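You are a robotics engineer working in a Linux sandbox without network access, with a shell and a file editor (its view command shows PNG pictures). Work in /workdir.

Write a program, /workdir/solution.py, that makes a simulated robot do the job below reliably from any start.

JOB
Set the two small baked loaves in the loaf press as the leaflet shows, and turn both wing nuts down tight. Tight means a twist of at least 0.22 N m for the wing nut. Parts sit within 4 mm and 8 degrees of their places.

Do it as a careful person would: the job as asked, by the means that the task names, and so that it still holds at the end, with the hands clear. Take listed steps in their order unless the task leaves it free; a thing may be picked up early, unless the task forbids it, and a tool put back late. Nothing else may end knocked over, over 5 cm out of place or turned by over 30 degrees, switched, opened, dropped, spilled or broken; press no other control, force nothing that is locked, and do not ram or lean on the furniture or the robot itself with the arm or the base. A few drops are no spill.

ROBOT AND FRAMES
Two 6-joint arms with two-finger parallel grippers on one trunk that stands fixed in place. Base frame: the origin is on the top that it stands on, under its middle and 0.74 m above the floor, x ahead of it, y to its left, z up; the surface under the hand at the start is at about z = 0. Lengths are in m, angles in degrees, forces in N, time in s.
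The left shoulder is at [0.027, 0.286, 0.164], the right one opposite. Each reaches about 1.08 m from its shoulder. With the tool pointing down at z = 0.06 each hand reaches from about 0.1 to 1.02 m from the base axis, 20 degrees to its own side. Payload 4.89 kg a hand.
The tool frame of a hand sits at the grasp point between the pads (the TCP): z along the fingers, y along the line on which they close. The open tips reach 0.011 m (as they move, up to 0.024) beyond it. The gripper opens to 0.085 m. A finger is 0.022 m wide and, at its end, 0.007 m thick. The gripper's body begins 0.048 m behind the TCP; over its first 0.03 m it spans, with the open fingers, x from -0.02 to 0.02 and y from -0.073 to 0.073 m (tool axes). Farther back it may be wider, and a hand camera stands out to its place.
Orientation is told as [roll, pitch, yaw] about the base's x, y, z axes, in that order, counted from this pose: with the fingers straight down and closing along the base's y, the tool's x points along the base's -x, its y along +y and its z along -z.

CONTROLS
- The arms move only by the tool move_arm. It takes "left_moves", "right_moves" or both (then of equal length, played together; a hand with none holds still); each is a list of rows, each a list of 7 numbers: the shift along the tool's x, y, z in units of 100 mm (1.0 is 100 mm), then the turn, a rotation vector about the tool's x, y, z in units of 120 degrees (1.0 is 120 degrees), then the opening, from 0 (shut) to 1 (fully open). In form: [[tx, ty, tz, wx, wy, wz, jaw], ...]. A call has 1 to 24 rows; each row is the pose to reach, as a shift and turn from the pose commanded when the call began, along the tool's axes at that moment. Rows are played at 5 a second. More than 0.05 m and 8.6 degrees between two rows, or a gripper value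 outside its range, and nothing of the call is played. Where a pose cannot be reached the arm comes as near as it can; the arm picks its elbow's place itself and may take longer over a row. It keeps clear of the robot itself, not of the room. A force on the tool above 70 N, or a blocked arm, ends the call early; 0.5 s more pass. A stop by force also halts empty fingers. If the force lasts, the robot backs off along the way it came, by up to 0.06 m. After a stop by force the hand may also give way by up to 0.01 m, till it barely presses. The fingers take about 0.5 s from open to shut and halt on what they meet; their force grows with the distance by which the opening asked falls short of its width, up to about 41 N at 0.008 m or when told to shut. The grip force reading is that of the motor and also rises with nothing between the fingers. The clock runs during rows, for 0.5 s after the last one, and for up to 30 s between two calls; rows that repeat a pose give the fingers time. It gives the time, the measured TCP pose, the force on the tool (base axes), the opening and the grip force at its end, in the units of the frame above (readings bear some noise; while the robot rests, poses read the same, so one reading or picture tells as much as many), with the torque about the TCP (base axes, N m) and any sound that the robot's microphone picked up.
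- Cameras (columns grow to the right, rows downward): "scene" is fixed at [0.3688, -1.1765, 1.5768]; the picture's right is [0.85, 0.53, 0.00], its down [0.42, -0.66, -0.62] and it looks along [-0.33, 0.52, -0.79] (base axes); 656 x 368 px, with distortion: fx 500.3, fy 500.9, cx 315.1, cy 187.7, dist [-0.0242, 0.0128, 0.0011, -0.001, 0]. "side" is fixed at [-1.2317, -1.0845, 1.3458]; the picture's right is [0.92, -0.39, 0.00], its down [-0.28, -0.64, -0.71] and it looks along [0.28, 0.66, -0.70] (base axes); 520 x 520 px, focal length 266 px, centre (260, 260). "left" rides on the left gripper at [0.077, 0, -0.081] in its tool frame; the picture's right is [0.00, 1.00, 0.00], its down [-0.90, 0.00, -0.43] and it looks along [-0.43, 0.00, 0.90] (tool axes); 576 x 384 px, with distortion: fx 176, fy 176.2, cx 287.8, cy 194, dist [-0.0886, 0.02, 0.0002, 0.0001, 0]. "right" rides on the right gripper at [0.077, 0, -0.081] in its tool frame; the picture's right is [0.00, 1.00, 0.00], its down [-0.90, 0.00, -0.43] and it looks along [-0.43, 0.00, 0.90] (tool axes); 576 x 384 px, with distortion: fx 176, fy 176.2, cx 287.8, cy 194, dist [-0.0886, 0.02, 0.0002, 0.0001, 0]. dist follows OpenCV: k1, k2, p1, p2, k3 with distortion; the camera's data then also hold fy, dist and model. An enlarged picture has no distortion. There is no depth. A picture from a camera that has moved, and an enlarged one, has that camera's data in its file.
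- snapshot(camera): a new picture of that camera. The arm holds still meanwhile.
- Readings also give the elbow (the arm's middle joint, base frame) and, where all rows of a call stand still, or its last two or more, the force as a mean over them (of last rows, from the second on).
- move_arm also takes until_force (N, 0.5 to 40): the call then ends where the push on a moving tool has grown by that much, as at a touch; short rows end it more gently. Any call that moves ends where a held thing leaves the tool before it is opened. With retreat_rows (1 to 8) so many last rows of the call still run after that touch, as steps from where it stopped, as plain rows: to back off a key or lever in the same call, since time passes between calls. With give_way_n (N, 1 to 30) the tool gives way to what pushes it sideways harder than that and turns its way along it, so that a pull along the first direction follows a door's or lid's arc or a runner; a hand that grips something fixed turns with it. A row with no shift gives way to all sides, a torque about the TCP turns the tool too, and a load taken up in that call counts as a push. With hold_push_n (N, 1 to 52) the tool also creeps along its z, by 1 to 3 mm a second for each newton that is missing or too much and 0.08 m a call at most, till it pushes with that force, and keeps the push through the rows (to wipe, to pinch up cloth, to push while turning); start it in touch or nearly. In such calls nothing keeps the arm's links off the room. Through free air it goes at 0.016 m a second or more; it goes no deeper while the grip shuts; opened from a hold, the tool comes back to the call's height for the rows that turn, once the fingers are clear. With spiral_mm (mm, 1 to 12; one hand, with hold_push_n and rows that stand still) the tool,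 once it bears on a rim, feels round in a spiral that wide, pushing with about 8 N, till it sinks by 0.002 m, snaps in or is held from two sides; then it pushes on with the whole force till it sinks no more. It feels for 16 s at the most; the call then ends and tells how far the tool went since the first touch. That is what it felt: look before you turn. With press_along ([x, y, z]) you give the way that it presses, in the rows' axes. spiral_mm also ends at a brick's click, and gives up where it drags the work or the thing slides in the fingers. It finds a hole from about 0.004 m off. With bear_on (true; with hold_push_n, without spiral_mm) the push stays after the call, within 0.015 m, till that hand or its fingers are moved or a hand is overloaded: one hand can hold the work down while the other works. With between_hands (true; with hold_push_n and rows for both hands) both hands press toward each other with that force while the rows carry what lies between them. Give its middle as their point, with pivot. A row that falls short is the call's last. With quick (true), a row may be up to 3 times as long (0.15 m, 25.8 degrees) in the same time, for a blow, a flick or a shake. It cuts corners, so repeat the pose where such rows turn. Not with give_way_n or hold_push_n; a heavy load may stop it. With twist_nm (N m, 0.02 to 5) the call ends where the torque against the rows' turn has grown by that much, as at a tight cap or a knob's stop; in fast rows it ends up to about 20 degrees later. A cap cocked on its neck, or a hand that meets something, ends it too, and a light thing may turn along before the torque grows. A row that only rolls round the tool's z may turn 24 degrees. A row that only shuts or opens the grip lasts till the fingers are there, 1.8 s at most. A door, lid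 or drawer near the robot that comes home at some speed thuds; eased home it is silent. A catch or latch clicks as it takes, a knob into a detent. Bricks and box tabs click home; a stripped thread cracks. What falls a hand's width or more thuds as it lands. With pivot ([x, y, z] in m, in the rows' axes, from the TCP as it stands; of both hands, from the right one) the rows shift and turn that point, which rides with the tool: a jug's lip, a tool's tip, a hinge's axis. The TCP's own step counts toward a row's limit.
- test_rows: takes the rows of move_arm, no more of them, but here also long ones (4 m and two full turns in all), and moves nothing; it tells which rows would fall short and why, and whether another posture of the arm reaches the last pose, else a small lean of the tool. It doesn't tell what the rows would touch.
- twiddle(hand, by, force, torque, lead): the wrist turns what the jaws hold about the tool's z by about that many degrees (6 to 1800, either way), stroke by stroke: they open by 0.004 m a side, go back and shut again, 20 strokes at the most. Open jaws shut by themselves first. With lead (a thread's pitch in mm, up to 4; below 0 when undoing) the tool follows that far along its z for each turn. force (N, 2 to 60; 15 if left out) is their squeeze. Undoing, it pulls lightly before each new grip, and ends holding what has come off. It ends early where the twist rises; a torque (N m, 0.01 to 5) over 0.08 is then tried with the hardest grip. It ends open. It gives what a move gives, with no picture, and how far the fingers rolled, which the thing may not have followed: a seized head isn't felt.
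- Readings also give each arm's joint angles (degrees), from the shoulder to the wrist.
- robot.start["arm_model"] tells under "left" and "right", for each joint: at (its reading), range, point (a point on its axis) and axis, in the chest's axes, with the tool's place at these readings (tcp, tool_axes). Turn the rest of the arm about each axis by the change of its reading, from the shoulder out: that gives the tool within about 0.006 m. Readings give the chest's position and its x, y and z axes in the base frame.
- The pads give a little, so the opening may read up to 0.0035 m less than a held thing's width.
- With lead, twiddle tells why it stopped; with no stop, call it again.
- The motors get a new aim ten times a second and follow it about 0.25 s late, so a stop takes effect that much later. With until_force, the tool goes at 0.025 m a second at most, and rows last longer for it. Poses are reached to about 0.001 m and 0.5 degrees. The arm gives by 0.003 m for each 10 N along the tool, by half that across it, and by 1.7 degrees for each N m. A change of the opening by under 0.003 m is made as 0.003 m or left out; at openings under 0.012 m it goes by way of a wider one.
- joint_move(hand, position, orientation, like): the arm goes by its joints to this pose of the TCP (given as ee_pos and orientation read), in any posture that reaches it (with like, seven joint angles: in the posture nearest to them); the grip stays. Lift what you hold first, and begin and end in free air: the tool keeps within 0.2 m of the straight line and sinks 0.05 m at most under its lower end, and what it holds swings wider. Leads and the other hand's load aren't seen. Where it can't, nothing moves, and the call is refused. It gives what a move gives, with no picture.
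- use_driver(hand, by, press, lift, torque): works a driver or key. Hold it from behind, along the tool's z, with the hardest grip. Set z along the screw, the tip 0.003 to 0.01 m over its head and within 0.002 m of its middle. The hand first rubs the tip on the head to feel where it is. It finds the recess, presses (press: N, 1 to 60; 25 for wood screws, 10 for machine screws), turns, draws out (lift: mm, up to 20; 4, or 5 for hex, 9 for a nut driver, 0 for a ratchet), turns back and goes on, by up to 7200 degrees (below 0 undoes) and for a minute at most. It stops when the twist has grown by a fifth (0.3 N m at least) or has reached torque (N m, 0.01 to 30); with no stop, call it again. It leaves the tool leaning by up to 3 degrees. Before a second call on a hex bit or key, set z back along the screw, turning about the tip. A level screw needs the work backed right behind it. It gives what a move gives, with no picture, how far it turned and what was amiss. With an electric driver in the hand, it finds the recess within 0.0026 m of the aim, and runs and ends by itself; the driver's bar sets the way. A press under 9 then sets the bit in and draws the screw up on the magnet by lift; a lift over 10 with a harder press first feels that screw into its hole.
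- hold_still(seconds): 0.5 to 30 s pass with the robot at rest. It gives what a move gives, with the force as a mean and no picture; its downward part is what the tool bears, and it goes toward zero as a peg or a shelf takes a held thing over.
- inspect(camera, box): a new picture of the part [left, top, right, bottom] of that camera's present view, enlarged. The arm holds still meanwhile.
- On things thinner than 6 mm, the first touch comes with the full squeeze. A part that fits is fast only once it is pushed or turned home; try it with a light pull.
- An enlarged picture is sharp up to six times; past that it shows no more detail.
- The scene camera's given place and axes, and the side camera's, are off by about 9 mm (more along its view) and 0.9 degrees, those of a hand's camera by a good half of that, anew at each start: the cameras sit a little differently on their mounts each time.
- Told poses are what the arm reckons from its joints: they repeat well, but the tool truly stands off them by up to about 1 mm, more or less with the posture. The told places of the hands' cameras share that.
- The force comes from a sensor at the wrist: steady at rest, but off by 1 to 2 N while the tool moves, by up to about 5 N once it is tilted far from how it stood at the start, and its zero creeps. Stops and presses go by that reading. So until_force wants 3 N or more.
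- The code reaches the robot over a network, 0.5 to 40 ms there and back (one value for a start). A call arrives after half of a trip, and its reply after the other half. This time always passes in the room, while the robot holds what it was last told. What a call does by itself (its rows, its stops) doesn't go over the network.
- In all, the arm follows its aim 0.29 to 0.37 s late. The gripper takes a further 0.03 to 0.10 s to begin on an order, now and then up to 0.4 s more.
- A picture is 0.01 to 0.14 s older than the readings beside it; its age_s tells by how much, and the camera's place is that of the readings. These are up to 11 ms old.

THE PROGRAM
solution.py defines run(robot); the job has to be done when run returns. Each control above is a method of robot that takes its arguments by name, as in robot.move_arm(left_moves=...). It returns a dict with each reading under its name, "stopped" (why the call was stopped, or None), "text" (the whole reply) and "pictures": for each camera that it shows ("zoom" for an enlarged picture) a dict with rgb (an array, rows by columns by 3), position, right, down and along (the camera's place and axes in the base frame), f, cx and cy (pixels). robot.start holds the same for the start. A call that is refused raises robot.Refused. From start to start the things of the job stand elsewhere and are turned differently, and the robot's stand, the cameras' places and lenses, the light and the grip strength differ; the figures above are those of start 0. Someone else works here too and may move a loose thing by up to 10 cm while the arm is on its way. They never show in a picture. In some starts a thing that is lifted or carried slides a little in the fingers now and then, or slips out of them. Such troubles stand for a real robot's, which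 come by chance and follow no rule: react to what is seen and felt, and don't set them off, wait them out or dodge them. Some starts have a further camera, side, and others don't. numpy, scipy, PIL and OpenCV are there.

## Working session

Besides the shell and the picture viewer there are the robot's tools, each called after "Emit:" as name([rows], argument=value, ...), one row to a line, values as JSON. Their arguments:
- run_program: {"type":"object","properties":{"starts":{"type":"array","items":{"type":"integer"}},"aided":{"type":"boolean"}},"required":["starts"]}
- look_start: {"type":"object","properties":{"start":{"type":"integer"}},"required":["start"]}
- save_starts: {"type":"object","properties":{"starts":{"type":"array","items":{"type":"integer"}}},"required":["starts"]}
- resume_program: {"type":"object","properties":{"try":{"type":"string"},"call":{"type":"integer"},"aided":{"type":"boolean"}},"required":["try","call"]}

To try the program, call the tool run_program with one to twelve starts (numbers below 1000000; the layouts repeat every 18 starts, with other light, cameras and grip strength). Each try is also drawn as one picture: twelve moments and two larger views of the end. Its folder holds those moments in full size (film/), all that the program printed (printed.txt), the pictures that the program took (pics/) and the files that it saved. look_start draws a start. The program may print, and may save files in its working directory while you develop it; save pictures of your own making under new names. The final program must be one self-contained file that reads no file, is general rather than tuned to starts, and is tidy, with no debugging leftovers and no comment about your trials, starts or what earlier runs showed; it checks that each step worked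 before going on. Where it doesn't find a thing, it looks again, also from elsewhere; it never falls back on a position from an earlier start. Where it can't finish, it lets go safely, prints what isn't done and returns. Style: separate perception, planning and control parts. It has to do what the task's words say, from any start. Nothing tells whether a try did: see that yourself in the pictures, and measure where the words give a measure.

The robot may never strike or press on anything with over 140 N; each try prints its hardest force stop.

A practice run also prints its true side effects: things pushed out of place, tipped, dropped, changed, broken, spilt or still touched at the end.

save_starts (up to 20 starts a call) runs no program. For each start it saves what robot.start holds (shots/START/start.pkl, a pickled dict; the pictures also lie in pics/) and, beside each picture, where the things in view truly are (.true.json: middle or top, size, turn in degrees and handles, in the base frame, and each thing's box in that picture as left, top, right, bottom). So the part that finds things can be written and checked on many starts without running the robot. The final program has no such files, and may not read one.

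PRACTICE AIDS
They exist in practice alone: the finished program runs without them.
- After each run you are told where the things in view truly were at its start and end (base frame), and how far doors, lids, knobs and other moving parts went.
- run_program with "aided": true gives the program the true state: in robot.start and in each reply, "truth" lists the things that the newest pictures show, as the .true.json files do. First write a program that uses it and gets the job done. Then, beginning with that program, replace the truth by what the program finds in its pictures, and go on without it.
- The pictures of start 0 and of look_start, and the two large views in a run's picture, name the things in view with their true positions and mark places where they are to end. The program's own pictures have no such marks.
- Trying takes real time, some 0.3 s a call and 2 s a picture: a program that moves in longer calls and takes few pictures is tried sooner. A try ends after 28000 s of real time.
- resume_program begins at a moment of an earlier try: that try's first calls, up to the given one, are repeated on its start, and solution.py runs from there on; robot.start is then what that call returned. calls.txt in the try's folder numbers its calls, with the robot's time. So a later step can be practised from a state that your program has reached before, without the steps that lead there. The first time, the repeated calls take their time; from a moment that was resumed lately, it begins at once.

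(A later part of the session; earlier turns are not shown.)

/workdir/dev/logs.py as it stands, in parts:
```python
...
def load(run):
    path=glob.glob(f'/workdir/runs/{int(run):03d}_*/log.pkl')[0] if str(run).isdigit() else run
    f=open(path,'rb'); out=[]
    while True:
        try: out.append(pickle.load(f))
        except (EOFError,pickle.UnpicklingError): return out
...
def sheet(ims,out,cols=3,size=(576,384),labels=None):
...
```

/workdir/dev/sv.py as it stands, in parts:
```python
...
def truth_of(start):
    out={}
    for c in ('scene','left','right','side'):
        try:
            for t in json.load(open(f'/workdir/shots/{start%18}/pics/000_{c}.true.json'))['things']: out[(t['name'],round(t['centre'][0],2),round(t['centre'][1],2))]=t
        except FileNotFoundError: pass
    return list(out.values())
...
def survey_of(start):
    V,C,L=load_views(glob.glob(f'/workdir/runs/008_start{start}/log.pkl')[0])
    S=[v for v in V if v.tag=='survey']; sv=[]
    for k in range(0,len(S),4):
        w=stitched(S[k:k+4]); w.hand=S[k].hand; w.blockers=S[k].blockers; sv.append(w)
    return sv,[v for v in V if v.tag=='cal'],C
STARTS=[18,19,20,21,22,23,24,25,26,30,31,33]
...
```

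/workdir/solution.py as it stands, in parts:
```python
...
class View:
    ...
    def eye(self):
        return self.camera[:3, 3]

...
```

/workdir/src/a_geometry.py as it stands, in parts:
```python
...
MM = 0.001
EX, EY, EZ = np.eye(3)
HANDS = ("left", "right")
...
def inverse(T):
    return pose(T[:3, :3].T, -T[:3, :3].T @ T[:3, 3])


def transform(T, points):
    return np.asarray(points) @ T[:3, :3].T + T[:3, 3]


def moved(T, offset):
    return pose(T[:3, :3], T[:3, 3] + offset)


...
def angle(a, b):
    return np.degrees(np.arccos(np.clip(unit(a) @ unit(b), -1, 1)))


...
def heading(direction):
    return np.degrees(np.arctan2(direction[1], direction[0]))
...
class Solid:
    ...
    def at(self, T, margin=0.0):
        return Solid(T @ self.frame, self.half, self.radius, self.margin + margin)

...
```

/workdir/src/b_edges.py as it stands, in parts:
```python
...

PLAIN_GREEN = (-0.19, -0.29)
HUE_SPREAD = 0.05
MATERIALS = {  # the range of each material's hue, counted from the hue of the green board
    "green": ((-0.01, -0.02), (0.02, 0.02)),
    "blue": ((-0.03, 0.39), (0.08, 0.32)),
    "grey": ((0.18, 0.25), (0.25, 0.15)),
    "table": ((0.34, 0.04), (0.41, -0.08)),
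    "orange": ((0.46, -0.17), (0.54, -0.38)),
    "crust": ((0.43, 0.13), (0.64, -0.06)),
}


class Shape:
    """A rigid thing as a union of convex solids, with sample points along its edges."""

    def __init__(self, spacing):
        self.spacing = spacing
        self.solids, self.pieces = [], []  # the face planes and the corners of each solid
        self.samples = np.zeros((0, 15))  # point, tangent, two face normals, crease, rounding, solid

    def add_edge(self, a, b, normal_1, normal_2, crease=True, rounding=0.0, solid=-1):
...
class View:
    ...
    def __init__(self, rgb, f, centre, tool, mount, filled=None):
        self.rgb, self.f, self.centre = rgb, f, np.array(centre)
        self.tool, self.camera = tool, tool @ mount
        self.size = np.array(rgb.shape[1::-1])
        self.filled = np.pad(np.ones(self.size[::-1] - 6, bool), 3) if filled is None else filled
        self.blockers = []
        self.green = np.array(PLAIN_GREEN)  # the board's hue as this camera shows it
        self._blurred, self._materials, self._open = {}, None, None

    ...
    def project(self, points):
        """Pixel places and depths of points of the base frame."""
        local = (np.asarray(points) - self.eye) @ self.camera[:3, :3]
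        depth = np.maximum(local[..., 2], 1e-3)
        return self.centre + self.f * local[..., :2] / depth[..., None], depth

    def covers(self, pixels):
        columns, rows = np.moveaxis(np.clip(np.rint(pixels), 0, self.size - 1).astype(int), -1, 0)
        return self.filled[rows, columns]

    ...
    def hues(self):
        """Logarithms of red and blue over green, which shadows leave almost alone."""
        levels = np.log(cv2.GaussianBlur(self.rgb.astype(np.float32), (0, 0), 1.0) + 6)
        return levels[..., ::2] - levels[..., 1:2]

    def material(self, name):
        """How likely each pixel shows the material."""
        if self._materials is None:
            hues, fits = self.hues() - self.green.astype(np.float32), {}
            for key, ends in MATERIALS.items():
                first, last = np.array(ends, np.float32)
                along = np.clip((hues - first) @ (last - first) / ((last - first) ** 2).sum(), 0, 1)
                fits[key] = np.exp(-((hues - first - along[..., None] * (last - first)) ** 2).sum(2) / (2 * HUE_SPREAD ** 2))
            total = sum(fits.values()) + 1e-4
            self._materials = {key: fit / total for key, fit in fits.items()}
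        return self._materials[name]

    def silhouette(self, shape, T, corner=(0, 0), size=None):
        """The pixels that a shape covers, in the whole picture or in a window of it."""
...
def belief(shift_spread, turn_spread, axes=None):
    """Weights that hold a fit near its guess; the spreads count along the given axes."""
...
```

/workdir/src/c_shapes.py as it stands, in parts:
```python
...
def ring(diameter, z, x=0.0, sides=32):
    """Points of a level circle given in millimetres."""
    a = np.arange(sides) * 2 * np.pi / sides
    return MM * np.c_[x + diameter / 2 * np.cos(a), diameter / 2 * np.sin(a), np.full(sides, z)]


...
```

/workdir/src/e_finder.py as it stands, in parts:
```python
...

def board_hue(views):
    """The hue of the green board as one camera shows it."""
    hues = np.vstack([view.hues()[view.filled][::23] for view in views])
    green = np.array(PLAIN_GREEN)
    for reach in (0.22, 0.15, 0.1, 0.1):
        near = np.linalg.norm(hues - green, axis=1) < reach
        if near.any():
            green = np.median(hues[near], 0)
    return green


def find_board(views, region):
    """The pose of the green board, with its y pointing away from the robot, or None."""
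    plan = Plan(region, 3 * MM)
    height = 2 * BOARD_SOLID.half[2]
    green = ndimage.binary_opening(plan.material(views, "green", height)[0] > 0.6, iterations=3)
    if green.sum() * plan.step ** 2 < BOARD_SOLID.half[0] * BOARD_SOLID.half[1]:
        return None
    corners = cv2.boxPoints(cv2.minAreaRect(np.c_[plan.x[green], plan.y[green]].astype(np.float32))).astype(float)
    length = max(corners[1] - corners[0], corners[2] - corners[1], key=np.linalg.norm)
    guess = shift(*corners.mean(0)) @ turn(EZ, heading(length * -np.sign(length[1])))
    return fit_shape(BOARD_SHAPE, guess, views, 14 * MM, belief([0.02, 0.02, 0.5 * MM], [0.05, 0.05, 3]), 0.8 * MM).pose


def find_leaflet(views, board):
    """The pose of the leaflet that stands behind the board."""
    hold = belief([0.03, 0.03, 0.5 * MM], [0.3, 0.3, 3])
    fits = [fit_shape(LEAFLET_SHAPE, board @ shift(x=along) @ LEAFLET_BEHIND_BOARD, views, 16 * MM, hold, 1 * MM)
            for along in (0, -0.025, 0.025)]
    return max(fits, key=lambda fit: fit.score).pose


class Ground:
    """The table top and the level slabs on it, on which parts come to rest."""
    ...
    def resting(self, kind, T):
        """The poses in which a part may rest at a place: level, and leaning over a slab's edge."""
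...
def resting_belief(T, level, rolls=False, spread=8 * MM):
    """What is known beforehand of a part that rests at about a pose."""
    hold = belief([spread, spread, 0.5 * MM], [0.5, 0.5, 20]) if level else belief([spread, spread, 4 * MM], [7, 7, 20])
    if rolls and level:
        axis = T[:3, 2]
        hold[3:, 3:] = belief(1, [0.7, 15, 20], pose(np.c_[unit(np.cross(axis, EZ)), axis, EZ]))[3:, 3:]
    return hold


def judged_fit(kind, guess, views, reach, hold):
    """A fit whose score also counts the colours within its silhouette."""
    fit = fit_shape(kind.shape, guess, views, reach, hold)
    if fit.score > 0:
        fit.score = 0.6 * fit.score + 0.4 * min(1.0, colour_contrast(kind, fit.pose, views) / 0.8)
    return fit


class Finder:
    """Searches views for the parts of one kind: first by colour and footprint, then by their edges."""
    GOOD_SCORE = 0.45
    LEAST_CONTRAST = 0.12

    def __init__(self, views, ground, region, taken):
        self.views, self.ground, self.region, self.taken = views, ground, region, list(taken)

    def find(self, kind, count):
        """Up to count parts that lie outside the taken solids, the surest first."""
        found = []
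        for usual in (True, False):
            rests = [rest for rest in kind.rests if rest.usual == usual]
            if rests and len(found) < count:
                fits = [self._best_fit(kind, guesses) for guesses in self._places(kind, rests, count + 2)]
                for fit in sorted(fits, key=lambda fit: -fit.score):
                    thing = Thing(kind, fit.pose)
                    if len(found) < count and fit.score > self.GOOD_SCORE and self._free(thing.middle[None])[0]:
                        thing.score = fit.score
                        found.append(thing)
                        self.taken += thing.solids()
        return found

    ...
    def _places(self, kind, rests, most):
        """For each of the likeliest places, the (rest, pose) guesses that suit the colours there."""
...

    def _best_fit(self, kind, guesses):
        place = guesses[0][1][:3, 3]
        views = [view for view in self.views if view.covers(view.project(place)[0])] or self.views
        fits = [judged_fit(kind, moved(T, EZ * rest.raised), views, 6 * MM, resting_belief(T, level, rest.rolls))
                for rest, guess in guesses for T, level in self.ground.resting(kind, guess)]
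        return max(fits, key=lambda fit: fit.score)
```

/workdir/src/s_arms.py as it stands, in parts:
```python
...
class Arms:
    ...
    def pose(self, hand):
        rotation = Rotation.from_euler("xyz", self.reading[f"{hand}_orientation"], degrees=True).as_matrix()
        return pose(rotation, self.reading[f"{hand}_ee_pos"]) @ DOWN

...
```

View /workdir/start0/pics/000_scene.png

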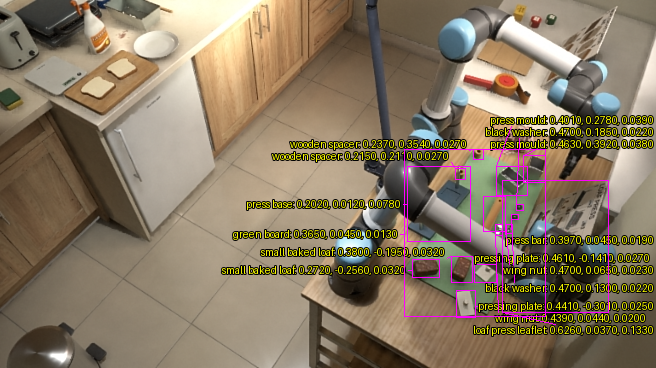

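```bash
cd /workdir && python3 /tmp/t3.py 20 19 && ls runs start0 start0/pics
```

```text
20 board [ 0.315   0.0954 -0.0019] -90.0 leaf [-0.0959  0.0007 -0.135 ] 55.0 t 1.0
 bas[1s] 0.78 bar[1s] 0.68 mou[0s] 0.76 0.76 pla[1s] 0.72 0.70 loa[0s] 0.78 0.66 spa[1s] MISSING was[1s] 0.72 0.66 win[3s] 0.76 0.69
19 board [ 0.3651  0.0452 -0.0019] -90.1 leaf [-0.0951 -0.0002 -0.1338] 54.5 t 1.0
 bas[2s] 0.76 bar[1s] 0.79 mou[0s] 0.70 0.69 pla[1s] 0.73 0.72 loa[0s] 0.80 0.70 spa[2s] 0.63 MISSING was[1s] 0.67 0.61 win[3s] 0.72 0.70
runs:
002_start10
003_start10
004_start7
005_start7
006_start7
007_start0
007_start3
007_start6
008_start18
008_start19
008_start20
008_start21
008_start22
008_start23
008_start24
008_start25
008_start26
008_start30
008_start31
008_start33

start0:
pics

start0/pics:
000_left.json
000_left.png
000_right.json
000_right.png
000_scene.json
000_scene.png
000_side.json
000_side.png
```

View /tmp/g.png

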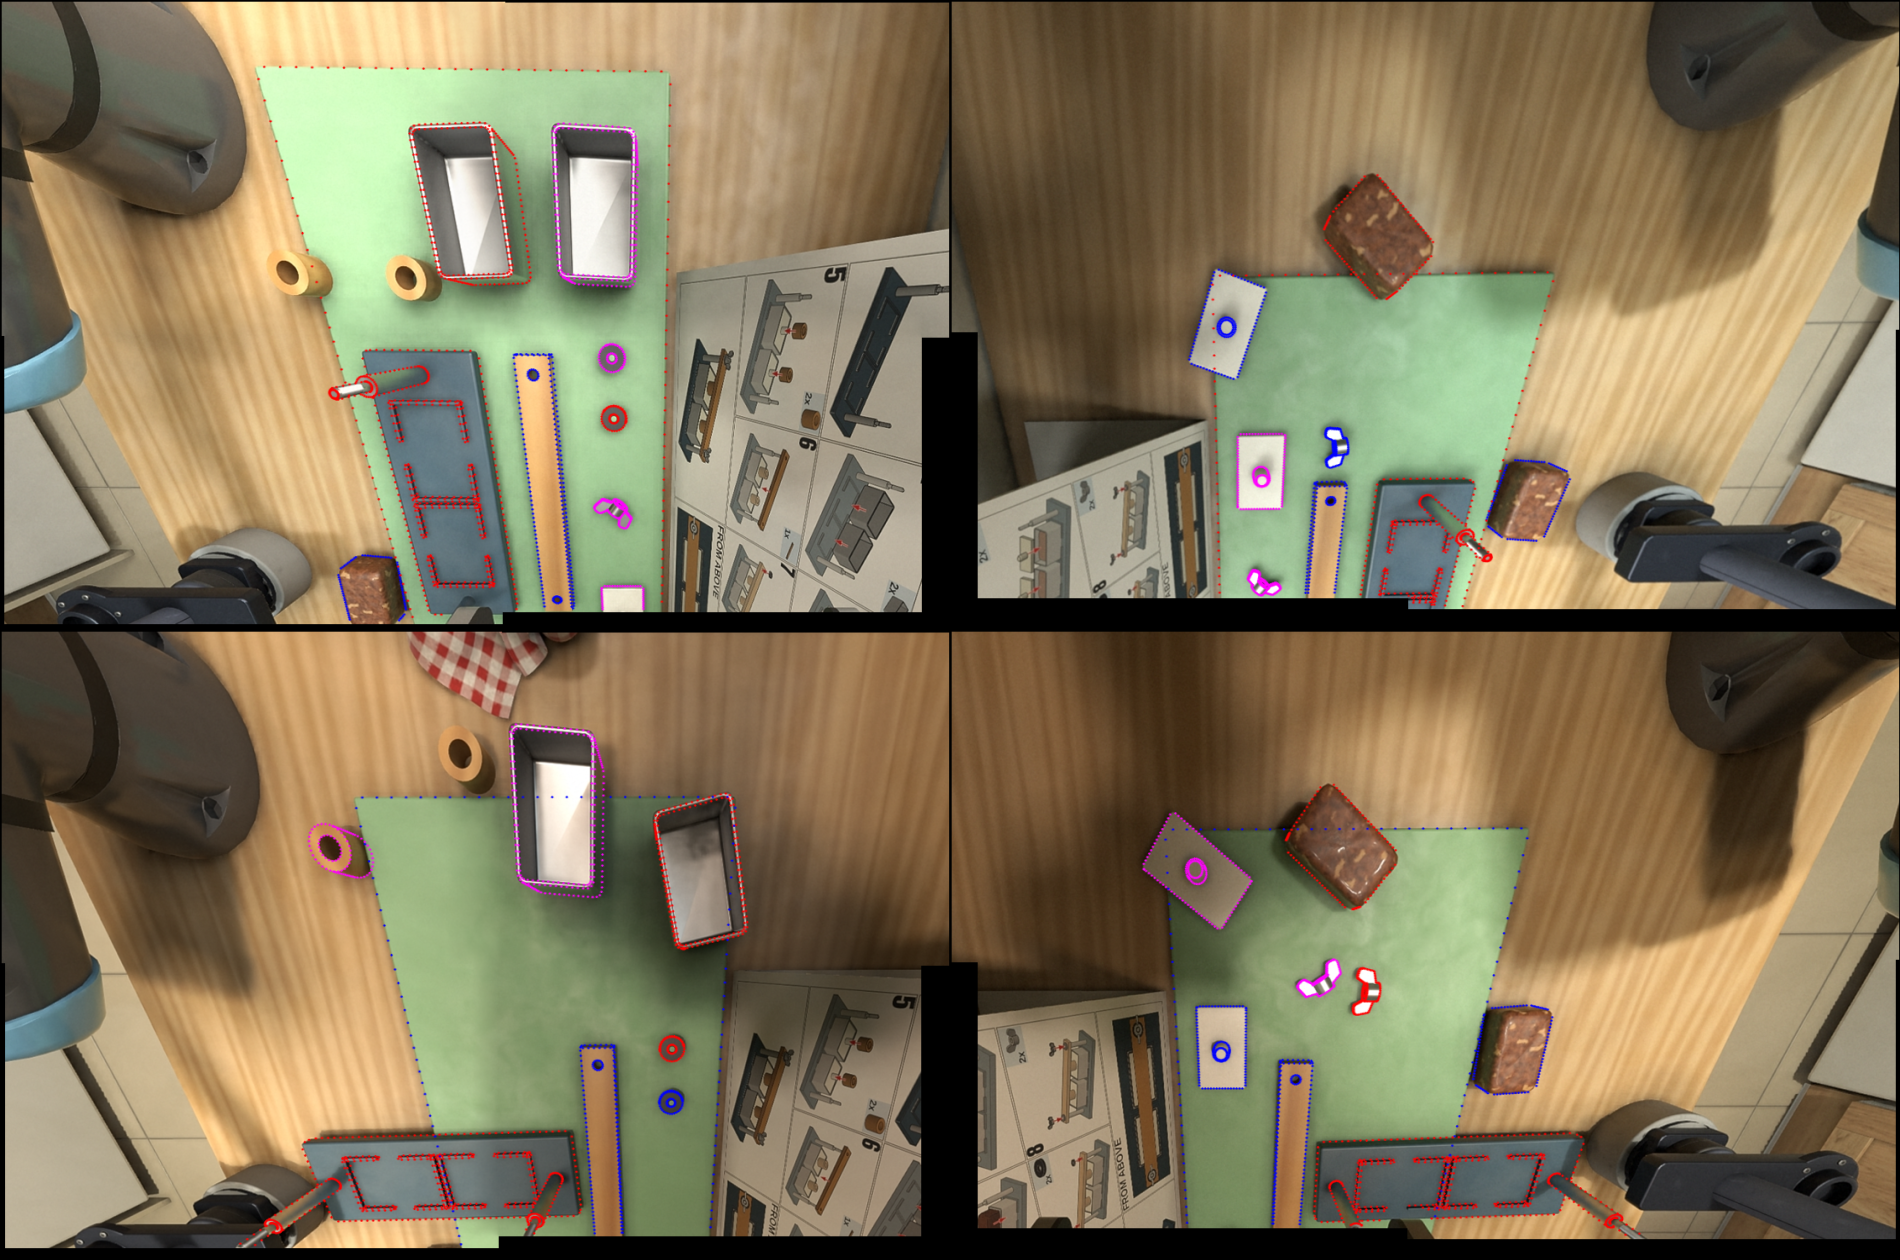

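```bash
cd /workdir && cat > /tmp/t4.py <<'EOF'
exec(open('/workdir/dev/sv.py').read())
import pickle,sys
mounts=pickle.load(open('/workdir/dev/mounts.pkl','rb'))
ims=[];lab=[]
for s in STARTS:
    sv,cal,C=survey_of(s); TR=truth_of(s)
    for h in HANDS:
        V=[v for v in sv if v.hand==h]; g=board_hue(V)
        for v in V: v.green=g; v.camera=v.tool@mounts[s,h]
    for t in TR:
        if 'spacer' in t['name']:
            vs=[v for v in sv if v.covers(v.project(np.array(t['centre']))[0])]
            if not vs: print(s,'unseen',t['centre']); continue
            v=vs[-1] if vs[-1].hand=='left' else [w for w in vs if w.hand=='left'][-1] if any(w.hand=='left' for w in vs) else vs[-1]
            u=v.project(np.array(t['centre']))[0]
            M=np.c_[np.eye(2),50-u]
            crop=lambda a:cv2.warpAffine(a,M,(100,100))
            hu=v.hues()-v.green
            a=crop(v.rgb); b=crop(np.dstack([np.clip((hu[...,0]-0.25)*700,0,255),np.clip((0.1-hu[...,1])*500,0,255),0*hu[...,0]]).astype(np.uint8))
            c=crop(np.repeat((v.material('orange')*255).astype(np.uint8)[...,None],3,2))
            ims.append(np.hstack([a,b,c])); lab.append(f"{s} tilt{t['tilt']}")
sheet(ims,'/tmp/g.png',4,(450,150),lab)
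EOF
python3 /tmp/t4.py
```

```text
(no output)
```

View /tmp/g.png

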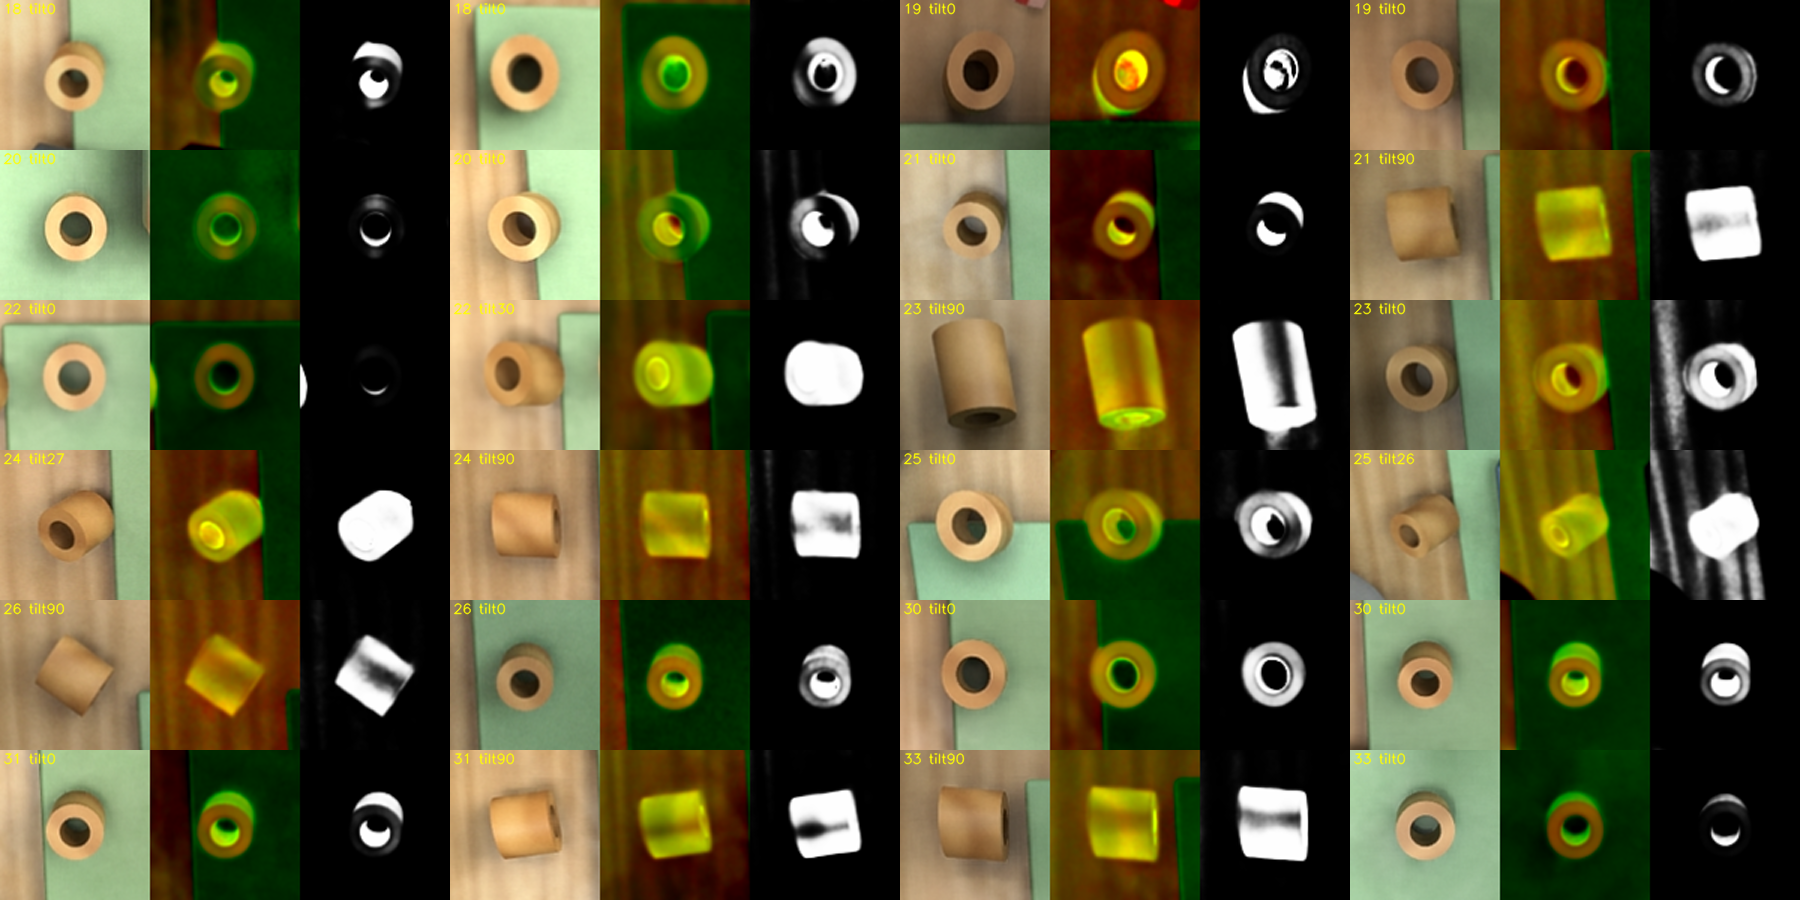

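```bash
cd /workdir && python3 - <<'EOF'
import re
p='src/b_edges.py'; s=open(p).read()
a=s.index('PLAIN_GREEN ='); b=s.index('class Shape')
s=s[:a]+'''PLAIN_HUES = {"board": (-0.19, -0.29), "table": (0.19, -0.31)}
HUE_SPREAD = 0.05
MATERIALS = {  # the range of each material's hue, counted from the hue of the board or of the table
    "green": ("board", (-0.01, -0.02), (0.02, 0.02)),
    "blue": ("board", (-0.03, 0.39), (0.08, 0.32)),
    "grey": ("board", (0.18, 0.25), (0.25, 0.15)),
    "crust": ("board", (0.43, 0.13), (0.64, -0.06)),
    "table": ("table", (-0.03, 0.05), (0.01, -0.015)),
    "orange": ("table", (0.02, -0.11), (0.16, -0.36)),
}


'''+s[b:]
s=s.replace('''        self.green = np.array(PLAIN_GREEN)  # the board's hue as this camera shows it\n''','''        self.tints = PLAIN_HUES  # the hues of the board and the table as this camera shows them\n''')
s=s.replace('''            hues, fits = self.hues() - self.green.astype(np.float32), {}
            for key, ends in MATERIALS.items():
                first, last = np.array(ends, np.float32)
''','''            hues, fits = self.hues(), {}
            for key, (anchor, *ends) in MATERIALS.items():
                first, last = (np.array(ends) + self.tints[anchor]).astype(np.float32)
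''')
open(p,'w').write(s)
p='src/e_finder.py'; s=open(p).read()
a=s.index('def board_hue'); b=s.index('def find_board')
s=s[:a]+'''def measured_tints(views):
    """The hues of the green board and of the table as one camera shows them."""
    hues = np.vstack([view.hues()[view.filled][::23] for view in views])
    tints, cast = {}, np.zeros(2)
    for name, plain in PLAIN_HUES.items():
        tint = plain + cast
        for reach in (0.22, 0.15, 0.1, 0.1):
            near = np.linalg.norm(hues - tint, axis=1) < reach
            if near.any():
                tint = np.median(hues[near], 0)
        tints[name], cast = tint, tint - plain
    return tints


'''+s[b:]
open(p,'w').write(s)
for p in ('/tmp/t3.py','/tmp/t4.py'):
    s=open(p).read().replace('board_hue','measured_tints').replace('v.green=g','v.tints=g').replace('v.hues()-v.green',"v.hues()-v.tints['board']"); open(p,'w').write(s)
EOF
python3 /tmp/t4.py
```

```text
(no output)
```

View /tmp/g.png

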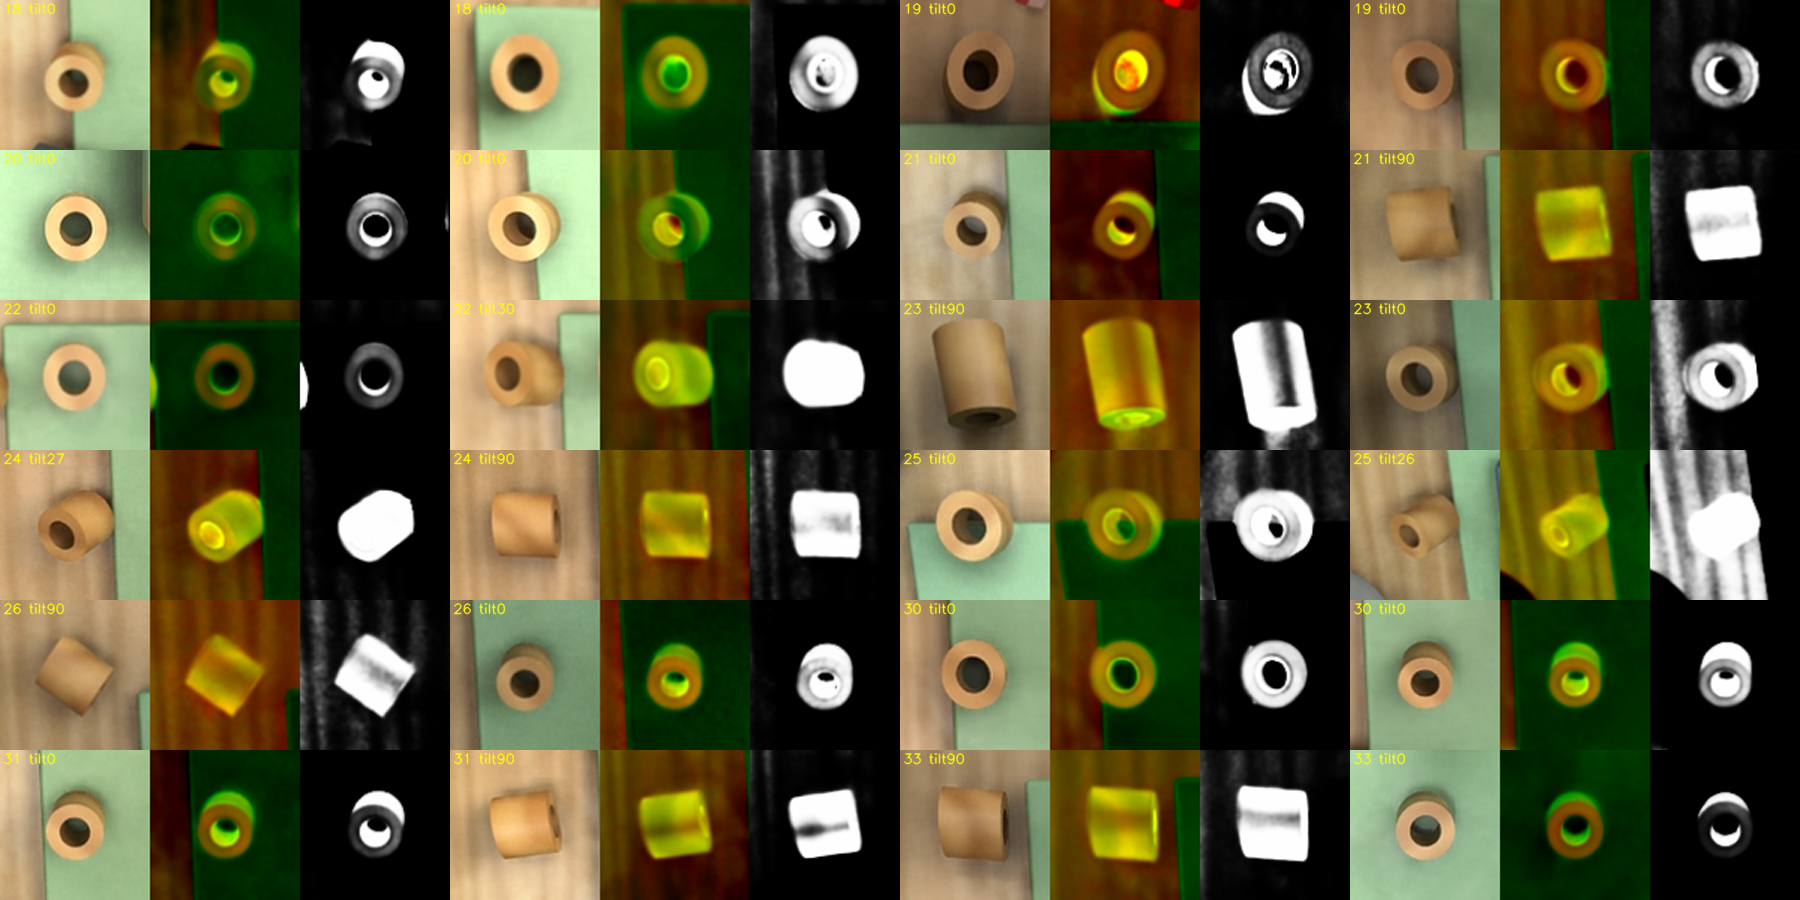

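```bash
cd /workdir && python3 - <<'EOF'
p='src/b_edges.py'; s=open(p).read()
a=s.index('PLAIN_HUES ='); b=s.index('class Shape')
s=s[:a]+'''PLAIN_GREEN = (-0.19, -0.29)
HUE_SPREAD = 0.05
MATERIALS = {  # the range of each material's hue, counted from the hue of the green board
    "green": ((-0.01, -0.02), (0.02, 0.02)),
    "blue": ((-0.03, 0.39), (0.08, 0.32)),
    "grey": ((0.18, 0.25), (0.25, 0.15)),
    "crust": ((0.43, 0.13), (0.64, -0.06)),
    "wood": ((0.34, 0.04), (0.54, -0.38)),
}


'''+s[b:]
s=s.replace('''        self.tints = PLAIN_HUES  # the hues of the board and the table as this camera shows them\n''','''        self.green = np.array(PLAIN_GREEN)  # the board's hue as this camera shows it\n''')
s=s.replace('''            hues, fits = self.hues(), {}
            for key, (anchor, *ends) in MATERIALS.items():
                first, last = (np.array(ends) + self.tints[anchor]).astype(np.float32)
''','''            hues, fits = self.hues() - self.green.astype(np.float32), {}
            for key, ends in MATERIALS.items():
                first, last = np.array(ends, np.float32)
''')
s=s.replace('''for key, fit in fits.items()}
''','''for key, fit in fits.items()}
            # Wooden parts differ from the wooden table only by being yellower.
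            self._materials["wood"] *= np.clip((0.05 - hues[..., 1]) / 0.2, 0, 2)
''')
open(p,'w').write(s)
p='src/e_finder.py'; s=open(p).read()
a=s.index('def measured_tints'); b=s.index('def find_board')
s=s[:a]+'''def board_hue(views):
    """The hue of the green board as one camera shows it."""
    hues = np.vstack([view.hues()[view.filled][::23] for view in views])
    green = np.array(PLAIN_GREEN)
    for reach in (0.22, 0.15, 0.1, 0.1):
        near = np.linalg.norm(hues - green, axis=1) < reach
        if near.any():
            green = np.median(hues[near], 0)
    return green


'''+s[b:]
s=s.replace('count + 2)]','count + 3)]')
open(p,'w').write(s)
p='src/d_kinds.py'; s=open(p).read().replace('"orange"','"wood"'); open(p,'w').write(s)
for p in ('/tmp/t3.py','/tmp/t4.py'):
    s=open(p).read().replace('measured_tints','board_hue').replace('v.tints=g','v.green=g').replace("v.hues()-v.tints['board']",'v.hues()-v.green').replace("(v.material('orange')*255)","(v.material('wood')*127)"); open(p,'w').write(s)
EOF
(python3 /tmp/t3.py 18 19 20 21 22 23 > /tmp/a.txt &  python3 /tmp/t3.py 24 25 26 30 31 33 > /tmp/b.txt; wait); cat /tmp/a.txt /tmp/b.txt
```

```text
18 board [ 0.3655  0.0453 -0.0013] -90.0 leaf [-0.0947 -0.0011 -0.1337] 54.1 t 1.0
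 bas[3s] 0.60 bar[1s] 0.84 mou[1s] 0.78 0.69 pla[1s] 0.71 0.69 loa[0s] 0.77 0.73 spa[2s] 0.87 0.83 was[2s] 0.67 0.64 win[8s] 0.63 0.57
19 board [ 0.3651  0.0452 -0.0019] -90.1 leaf [-0.0951 -0.0002 -0.1338] 54.5 t 0.9
 bas[3s] 0.76 bar[1s] 0.87 mou[1s] 0.70 0.69 pla[1s] 0.73 0.72 loa[0s] 0.80 0.70 spa[3s] 0.82 0.71 was[2s] 0.67 0.61 win[4s] 0.72 0.70
20 board [ 0.315   0.0954 -0.0019] -90.0 leaf [-0.0959  0.0007 -0.135 ] 55.0 t 1.0
 bas[2s] 0.78 bar[1s] 0.86 mou[1s] 0.76 0.76 pla[1s] 0.72 0.70 loa[1s] 0.79 0.67 spa[2s] 0.90 0.47![2. 2. 0.]0/89 was[1s] 0.72 0.66 win[5s] 0.76 0.69
21 board [ 0.3651  0.0455 -0.0013] -90.0 leaf [-0.0956  0.0002 -0.1285] 56.2 t 0.9
 bas[3s] 0.71 bar[1s] 0.85 mou[1s] 0.81 0.74 pla[1s] 0.76 0.73 loa[0s] 0.81 0.70 spa[3s] 0.85 0.80 was[1s] 0.66 0.60 win[5s] 0.73 0.70
22 board [ 0.3649 -0.0051 -0.0019] -89.9 leaf [-0.0961 -0.     -0.1287] 56.9 t 1.1
 bas[2s] 0.75 bar[1s] 0.85 mou[1s] 0.74 0.71 pla[1s] 0.71 0.69 loa[1s] 0.78 0.71![ 0. -0.  2.]-1/6 spa[2s] 0.88 0.60![ -2.  -0. -14.]0/59 was[1s] 0.60 0.57 win[4s] 0.72 0.61
23 board [ 0.3065  0.0913 -0.0017] -89.8 leaf [-0.0958  0.0001 -0.1306] 56.6 t 0.9
 bas[2s] 0.79 bar[1s] 0.87 mou[1s] 0.76 0.71 pla[1s] 0.75 0.70![ 1. -2.  2.]0/2 loa[0s] 0.81 0.79 spa[2s] 0.88 0.77 was[1s] 0.73 0.71 win[5s] 0.79 0.58
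24 board [ 0.3659  0.0456 -0.0018] -90.1 leaf [-0.0948 -0.0004 -0.1332] 54.2 t 1.0
 bas[2s] 0.78 bar[1s] 0.87 mou[1s] 0.75 0.75 pla[1s] 0.79 0.73 loa[0s] 0.78 0.75 spa[4s] 0.78 0.58![ 4.  1. -5.]0/61 was[2s] 0.70 0.69 win[7s] 0.76 0.70
25 board [ 0.2646 -0.0051 -0.0023] -90.1 leaf [-0.0958  0.0007 -0.1299] 57.0 t 1.0
 bas[2s] 0.74 bar[1s] 0.90 mou[1s] 0.72 0.71 pla[1s] 0.72 0.71 loa[0s] 0.77 0.75 spa[2s] 0.86 MISSING was[3s] 0.62 0.57 win[6s] 0.57 0.55
26 board [ 0.3653 -0.056  -0.0021] -90.0 leaf [-0.0956 -0.0011 -0.1294] 57.7 t 1.0
 bas[3s] 0.77 bar[1s] 0.84 mou[1s] 0.80 0.63 pla[1s] 0.75 0.71 loa[0s] 0.80 0.78![-0. -2. -2.]0/1 spa[2s] 0.92 0.76 was[1s] 0.70 0.68 win[7s] 0.79 0.63
30 board [ 0.3652  0.0457 -0.0019] -90.0 leaf [-0.0952  0.0002 -0.1328] 54.4 t 0.9
 bas[3s] 0.74 bar[1s] 0.87 mou[1s] 0.77 0.76 pla[1s] 0.73 0.67 loa[1s] 0.84 0.83 spa[3s] 0.96 0.91 was[2s] 0.73 0.70 win[5s] 0.72 0.71
31 board [ 0.3657  0.0452 -0.0018] -90.1 leaf [-0.095  -0.0002 -0.1287] 56.7 t 1.1
 bas[4s] 0.75 bar[1s] 0.86 mou[1s] 0.73 0.50![ 1.  7. -0.]-0/-9 pla[1s] 0.75 0.73 loa[0s] 0.78 0.73 spa[3s] 0.93 0.81 was[1s] 0.70 0.66 win[5s] 0.75 0.72
33 board [ 0.3649  0.0452 -0.0021] -89.9 leaf [-0.0956 -0.0009 -0.1289] 56.9 t 1.0
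 bas[3s] 0.77 bar[1s] 0.81 mou[1s] 0.77 0.58![ 0.  2. -3.]1/-3 pla[0s] 0.72 0.57 loa[0s] 0.79 0.68 spa[1s] 0.94 0.86 was[1s] 0.69 0.65 win[4s] 0.72 0.66
```

```bash
cd /workdir && cat > /tmp/t5.py <<'EOF'
exec(open('/workdir/dev/sv.py').read())
import pickle,sys
mounts=pickle.load(open('/workdir/dev/mounts.pkl','rb'))
for s,kind,nm in ((22,SPACER,'spacer'),(24,SPACER,'spacer'),(25,SPACER,'spacer'),(20,SPACER,'spacer'),(31,MOULD,'mould'),(33,MOULD,'mould')):
    sv,cal,C=survey_of(s); TR=truth_of(s)
    for h in HANDS:
        V=[v for v in sv if v.hand==h]; g=board_hue(V)
        for v in V: v.green=g; v.camera=v.tool@mounts[s,h]
    board=find_board(sv,(0.05,0.64,-0.48,0.53)); G=Ground([BOARD_SOLID.at(board)])
    for t in TR:
        if nm in t['name'] and (0<t['tilt']<80 or s==20):
            c=np.array(t['centre']); print(s,c,t['tilt'],t['yaw'],t['foot_top_z'],'local',transform(inverse(board),c))
            F=Finder(sv,G,(c[0]-.1,c[0]+.1,c[1]-.1,c[1]+.1),[])
            for pl in F._places(kind,[r for r in kind.rests if r.usual],3):
                for rest,g in pl[:12]:
                    m=transform(g,kind.middle)
                    if np.linalg.norm(m[:2]-c[:2])<0.03 and rest is kind.rests[0]:
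                        for T,level in G.resting(kind,g):
                            f=judged_fit(kind,T,sv,6*MM,resting_belief(T,level,rest.rolls))
                            print('   guess',((transform(T,kind.middle)-c)*1e3).round(1),round(angle(T[:3,2],EZ)),round(heading(T[:3,0])),'->',((transform(f.pose,kind.middle)-c)*1e3).round(1),round(angle(f.pose[:3,2],EZ)),round(f.score,2))
EOF
python3 /tmp/t5.py
```

```text
22 [0.192 0.304 0.02 ] 30 141.0 [-0.003, 0.044] local [-0.3092 -0.1724  0.0228]
   guess [-7.   0.5 -5. ] 0 0 -> [-5.4  1.1 -4.4] 2 0.54
   guess [24.5 -7.   5.1] 0 0 -> [28.6 -4.9  5.9] 0 0.03
24 [0.191 0.239 0.02 ] 27 174.0 [-0.003, 0.043] local [-0.193  -0.1753  0.0219]
   guess [-5.5 -2.5 -5. ] 0 0 -> [-4.5 -1.4 -3.8] 2 0.49
   guess [23.   6.5  5.2] 0 0 -> [17.1  4.3  4.8] 1 0.24
25 [0.093 0.092 0.02 ] 26 -85.0 [-0.001, 0.042] local [-0.0968 -0.1716  0.023 ]
   guess [-8.5 -1.  -5. ] 0 0 -> [-3.   0.  -2.9] 4 0.49
   guess [18.5 12.5  4.7] 0 0 -> [16.1  8.3  6.4] 2 0.17
   guess [ 17.  -19.    4.7] 0 0 -> [ 18.5 -15.8   6.3] 1 0.12
20 [0.256 0.296 0.027] 0 -90.0 [0.012, 0.042] local [-0.2006 -0.059   0.0289]
   guess [ 0.5  0.5 -1.9] 0 0 -> [0.2 0.3 0.5] 0 0.9
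20 [0.161 0.299 0.027] 0 -81.0 [0.012, 0.042] local [-0.2035 -0.1541  0.0289]
   guess [ 9.5 -1.  -1.9] 0 0 -> [ 6.7  0.4 -1.6] 1 0.39
   guess [-17.5   0.5 -12. ] 0 0 -> [-11.4   2.1 -14.5] 2 0.52
   guess [-17.5   0.5  -7.3] 21 0 -> [-18.6   2.6 -16.1] 30 0.26
31 [0.478 0.398 0.036] 17 -8.0 [0.0, 0.072] local [-0.3529  0.1121  0.0382]
   guess [ 2. 11. -9.] 0 172 -> [ 2.7  2.8 -6.3] 14 0.52
   guess [ 2. 11. -3.] 11 173 -> [1.1 6.2 0.6] 8 0.51
   guess [ 2. 11. -9.] 0 165 -> [ 3.5  5.1 -7.6] 9 0.45
   guess [ 2.  11.  -2.2] 11 165 -> [0.9 0.1 0.5] 18 0.68
   guess [ 5. 11. -9.] 0 0 -> [ 3.8  8.3 -5.9] 3 0.43
   guess [ 5.  11.  -3.2] 11 0 -> [1.2 1.4 0.3] 16 0.66
33 [0.403 0.4   0.036] 16 173.0 [0.0, 0.072] local [-0.3546  0.0391  0.0391]
   guess [-4. 11. -9.] 0 172 -> [-3.   4.4 -7.8] 11 0.49
   guess [-4. 11. -3.] 11 173 -> [-3.8  8.3  3.2] 4 0.49
   guess [-4. 11. -9.] 0 165 -> [-0.6  6.  -6.6] 5 0.46
   guess [-4.  11.  -2.8] 9 165 -> [-1.   1.6 -1.8] 15 0.55
   guess [-1. 11. -9.] 0 0 -> [ 0.8  9.8 -5.7] 2 0.46
   guess [-1.  11.  -3.9] 11 0 -> [-0.9  6.2  0.6] 9 0.43
```

```bash
cd /workdir && python3 - <<'EOF'
p='src/e_finder.py'; s=open(p).read()
a=s.index('    def _best_fit')
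s=s[:a]+'''    def _best_fit(self, kind, guesses):
        """The best fit from the guesses at one place; a doubtful one is tried again from all round it."""
        place = guesses[0][1][:3, 3]
        views = [view for view in self.views if view.covers(view.project(place)[0])] or self.views
        tried = sorted(((self._rested_fit(kind, rest, guess, views), rest, guess) for rest, guess in guesses),
                       key=lambda entry: entry[0].score)
        best = tried[-1][0]
        for _, rest, guess in {id(entry[1]): entry for entry in tried}.values():
            for way in ring(16, 0, sides=6):
                if self.HOPELESS_SCORE < best.score < self.SURE_SCORE:
                    best = max(best, self._rested_fit(kind, rest, moved(guess, way), views), key=lambda fit: fit.score)
        return best

    def _rested_fit(self, kind, rest, guess, views):
        fits = [judged_fit(kind, moved(T, EZ * rest.raised), views, 6 * MM, resting_belief(T, level, rest.rolls))
                for T, level in self.ground.resting(kind, guess)]
        return max(fits, key=lambda fit: fit.score)
'''
s=s.replace("    GOOD_SCORE = 0.45\n","    HOPELESS_SCORE, GOOD_SCORE, SURE_SCORE = 0.3, 0.45, 0.68\n")
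s=s.replace("belief([0.02, 0.02, 0.5 * MM], [0.05, 0.05, 3])","belief([0.02, 0.02, 1e-6], [1e-4, 1e-4, 3])")
s=s.replace("belief([0.03, 0.03, 0.5 * MM], [0.3, 0.3, 3])","belief([0.03, 0.03, 1e-6], [1e-4, 1e-4, 3])")
s=s.replace("belief([spread, spread, 0.5 * MM], [0.5, 0.5, 20])","belief([spread, spread, 0.15 * MM], [0.15, 0.15, 20])")
open(p,'w').write(s)
EOF
(python3 /tmp/t3.py 18 19 20 21 22 23 > /tmp/a.txt &  python3 /tmp/t3.py 24 25 26 30 31 33 > /tmp/b.txt; wait); cat /tmp/a.txt /tmp/b.txt
```

```text
18 board [ 0.3652  0.0452 -0.    ] -90.1 leaf [-0.0943  0.0006 -0.133 ] 54.0 t 0.9
 bas[8s] 0.70 bar[1s] 0.83 mou[1s] 0.78 0.69 pla[1s] 0.71 0.69 loa[0s] 0.76 0.71 spa[5s] 0.86 0.83 was[2s] 0.67 0.65 win[6s] 0.63 0.57
19 board [ 0.3652  0.0451 -0.    ] -90.1 leaf [-0.0944  0.0027 -0.133 ] 54.0 t 1.0
 bas[7s] 0.76 bar[1s] 0.86 mou[1s] 0.71 0.70 pla[1s] 0.73 0.72 loa[0s] 0.80 0.70 spa[3s] 0.83 0.70 was[2s] 0.68 0.61 win[4s] 0.72 0.70
20 board [ 0.3154  0.0949 -0.    ] -90.0 leaf [-0.0951  0.0042 -0.133 ] 54.0 t 0.9
 bas[3s] 0.78 bar[1s] 0.86 mou[1s] 0.75 0.74 pla[0s] 0.70 0.70 loa[1s] 0.79 0.67 spa[3s] 0.90 0.85 was[1s] 0.73 0.69 win[6s] 0.76 0.68
21 board [ 0.3649  0.0453 -0.    ] -90.0 leaf [-0.0942  0.0013 -0.133 ] 54.0 t 0.9
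 bas[9s] 0.76 bar[1s] 0.85 mou[1s] 0.81 0.75 pla[1s] 0.76 0.73 loa[0s] 0.79 0.71 spa[3s] 0.85 0.79 was[4s] 0.66 0.60 win[5s] 0.73 0.70
22 board [ 0.3647 -0.005  -0.    ] -90.0 leaf [-0.0947 -0.0013 -0.133 ] 54.0 t 0.9
 bas[5s] 0.75 bar[1s] 0.85 mou[1s] 0.73 0.73 pla[1s] 0.71 0.70 loa[1s] 0.78 0.70![ 0. -0.  2.]-1/5 spa[4s] 0.89 0.82 was[3s] 0.59 0.58 win[5s] 0.72 0.61
23 board [ 0.3069  0.091  -0.    ] -89.8 leaf [-0.0953  0.0034 -0.133 ] 54.0 t 0.9
 bas[4s] 0.79 bar[1s] 0.87 mou[1s] 0.75 0.70 pla[1s] 0.75 0.72 loa[0s] 0.77 0.77 spa[3s] 0.87 0.78 was[3s] 0.74 0.71 win[6s] 0.79 0.58
24 board [ 0.366   0.0455 -0.    ] -90.1 leaf [-0.0945  0.0019 -0.133 ] 54.0 t 0.9
 bas[4s] 0.78 bar[1s] 0.86 mou[1s] 0.75 0.74 pla[1s] 0.79 0.73 loa[0s] 0.75 0.74 spa[4s] 0.86 0.79 was[1s] 0.72 0.70 win[7s] 0.73 0.70
25 board [ 0.2655 -0.0049 -0.    ] -90.2 leaf [-0.0956 -0.0008 -0.133 ] 54.0 t 0.9
 bas[4s] 0.74 bar[1s] 0.90 mou[1s] 0.73 0.72 pla[1s] 0.72 0.71 loa[0s] 0.77 0.72 spa[3s] 0.86 0.79 was[3s] 0.66 0.62 win[6s] 0.57 0.55
26 board [ 0.3648 -0.0556 -0.    ] -89.9 leaf [-0.0945 -0.0039 -0.133 ] 54.0 t 1.0
 bas[6s] 0.77 bar[1s] 0.84 mou[1s] 0.80 0.63 pla[1s] 0.75 0.72 loa[0s] 0.78 0.78 spa[3s] 0.92 0.74 was[2s] 0.68 0.68 win[6s] 0.80 0.64
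30 board [ 0.3648  0.0456 -0.    ] -90.0 leaf [-0.0942  0.003  -0.133 ] 54.0 t 1.0
 bas[8s] 0.74 bar[1s] 0.86 mou[1s] 0.77 0.75 pla[1s] 0.73 0.67 loa[0s] 0.85 0.81 spa[2s] 0.95 0.91 was[2s] 0.73 0.70 win[6s] 0.72 0.71
31 board [ 0.3653  0.045  -0.    ] -90.0 leaf [-0.0936  0.0012 -0.133 ] 54.0 t 0.9
 bas[8s] 0.75 bar[1s] 0.85 mou[1s] 0.74 0.68 pla[1s] 0.75 0.73 loa[0s] 0.75 0.71 spa[2s] 0.92 0.79 was[2s] 0.70 0.67 win[6s] 0.76 0.72
33 board [ 0.3644  0.0449 -0.    ] -89.8 leaf [-0.0947  0.0006 -0.133 ] 54.0 t 0.9
 bas[8s] 0.77 bar[1s] 0.81 mou[1s] 0.77 0.69 pla[1s] 0.72 0.57 loa[0s] 0.79 0.68 spa[3s] 0.93 0.84 was[2s] 0.69 0.65 win[5s] 0.72 0.66
```

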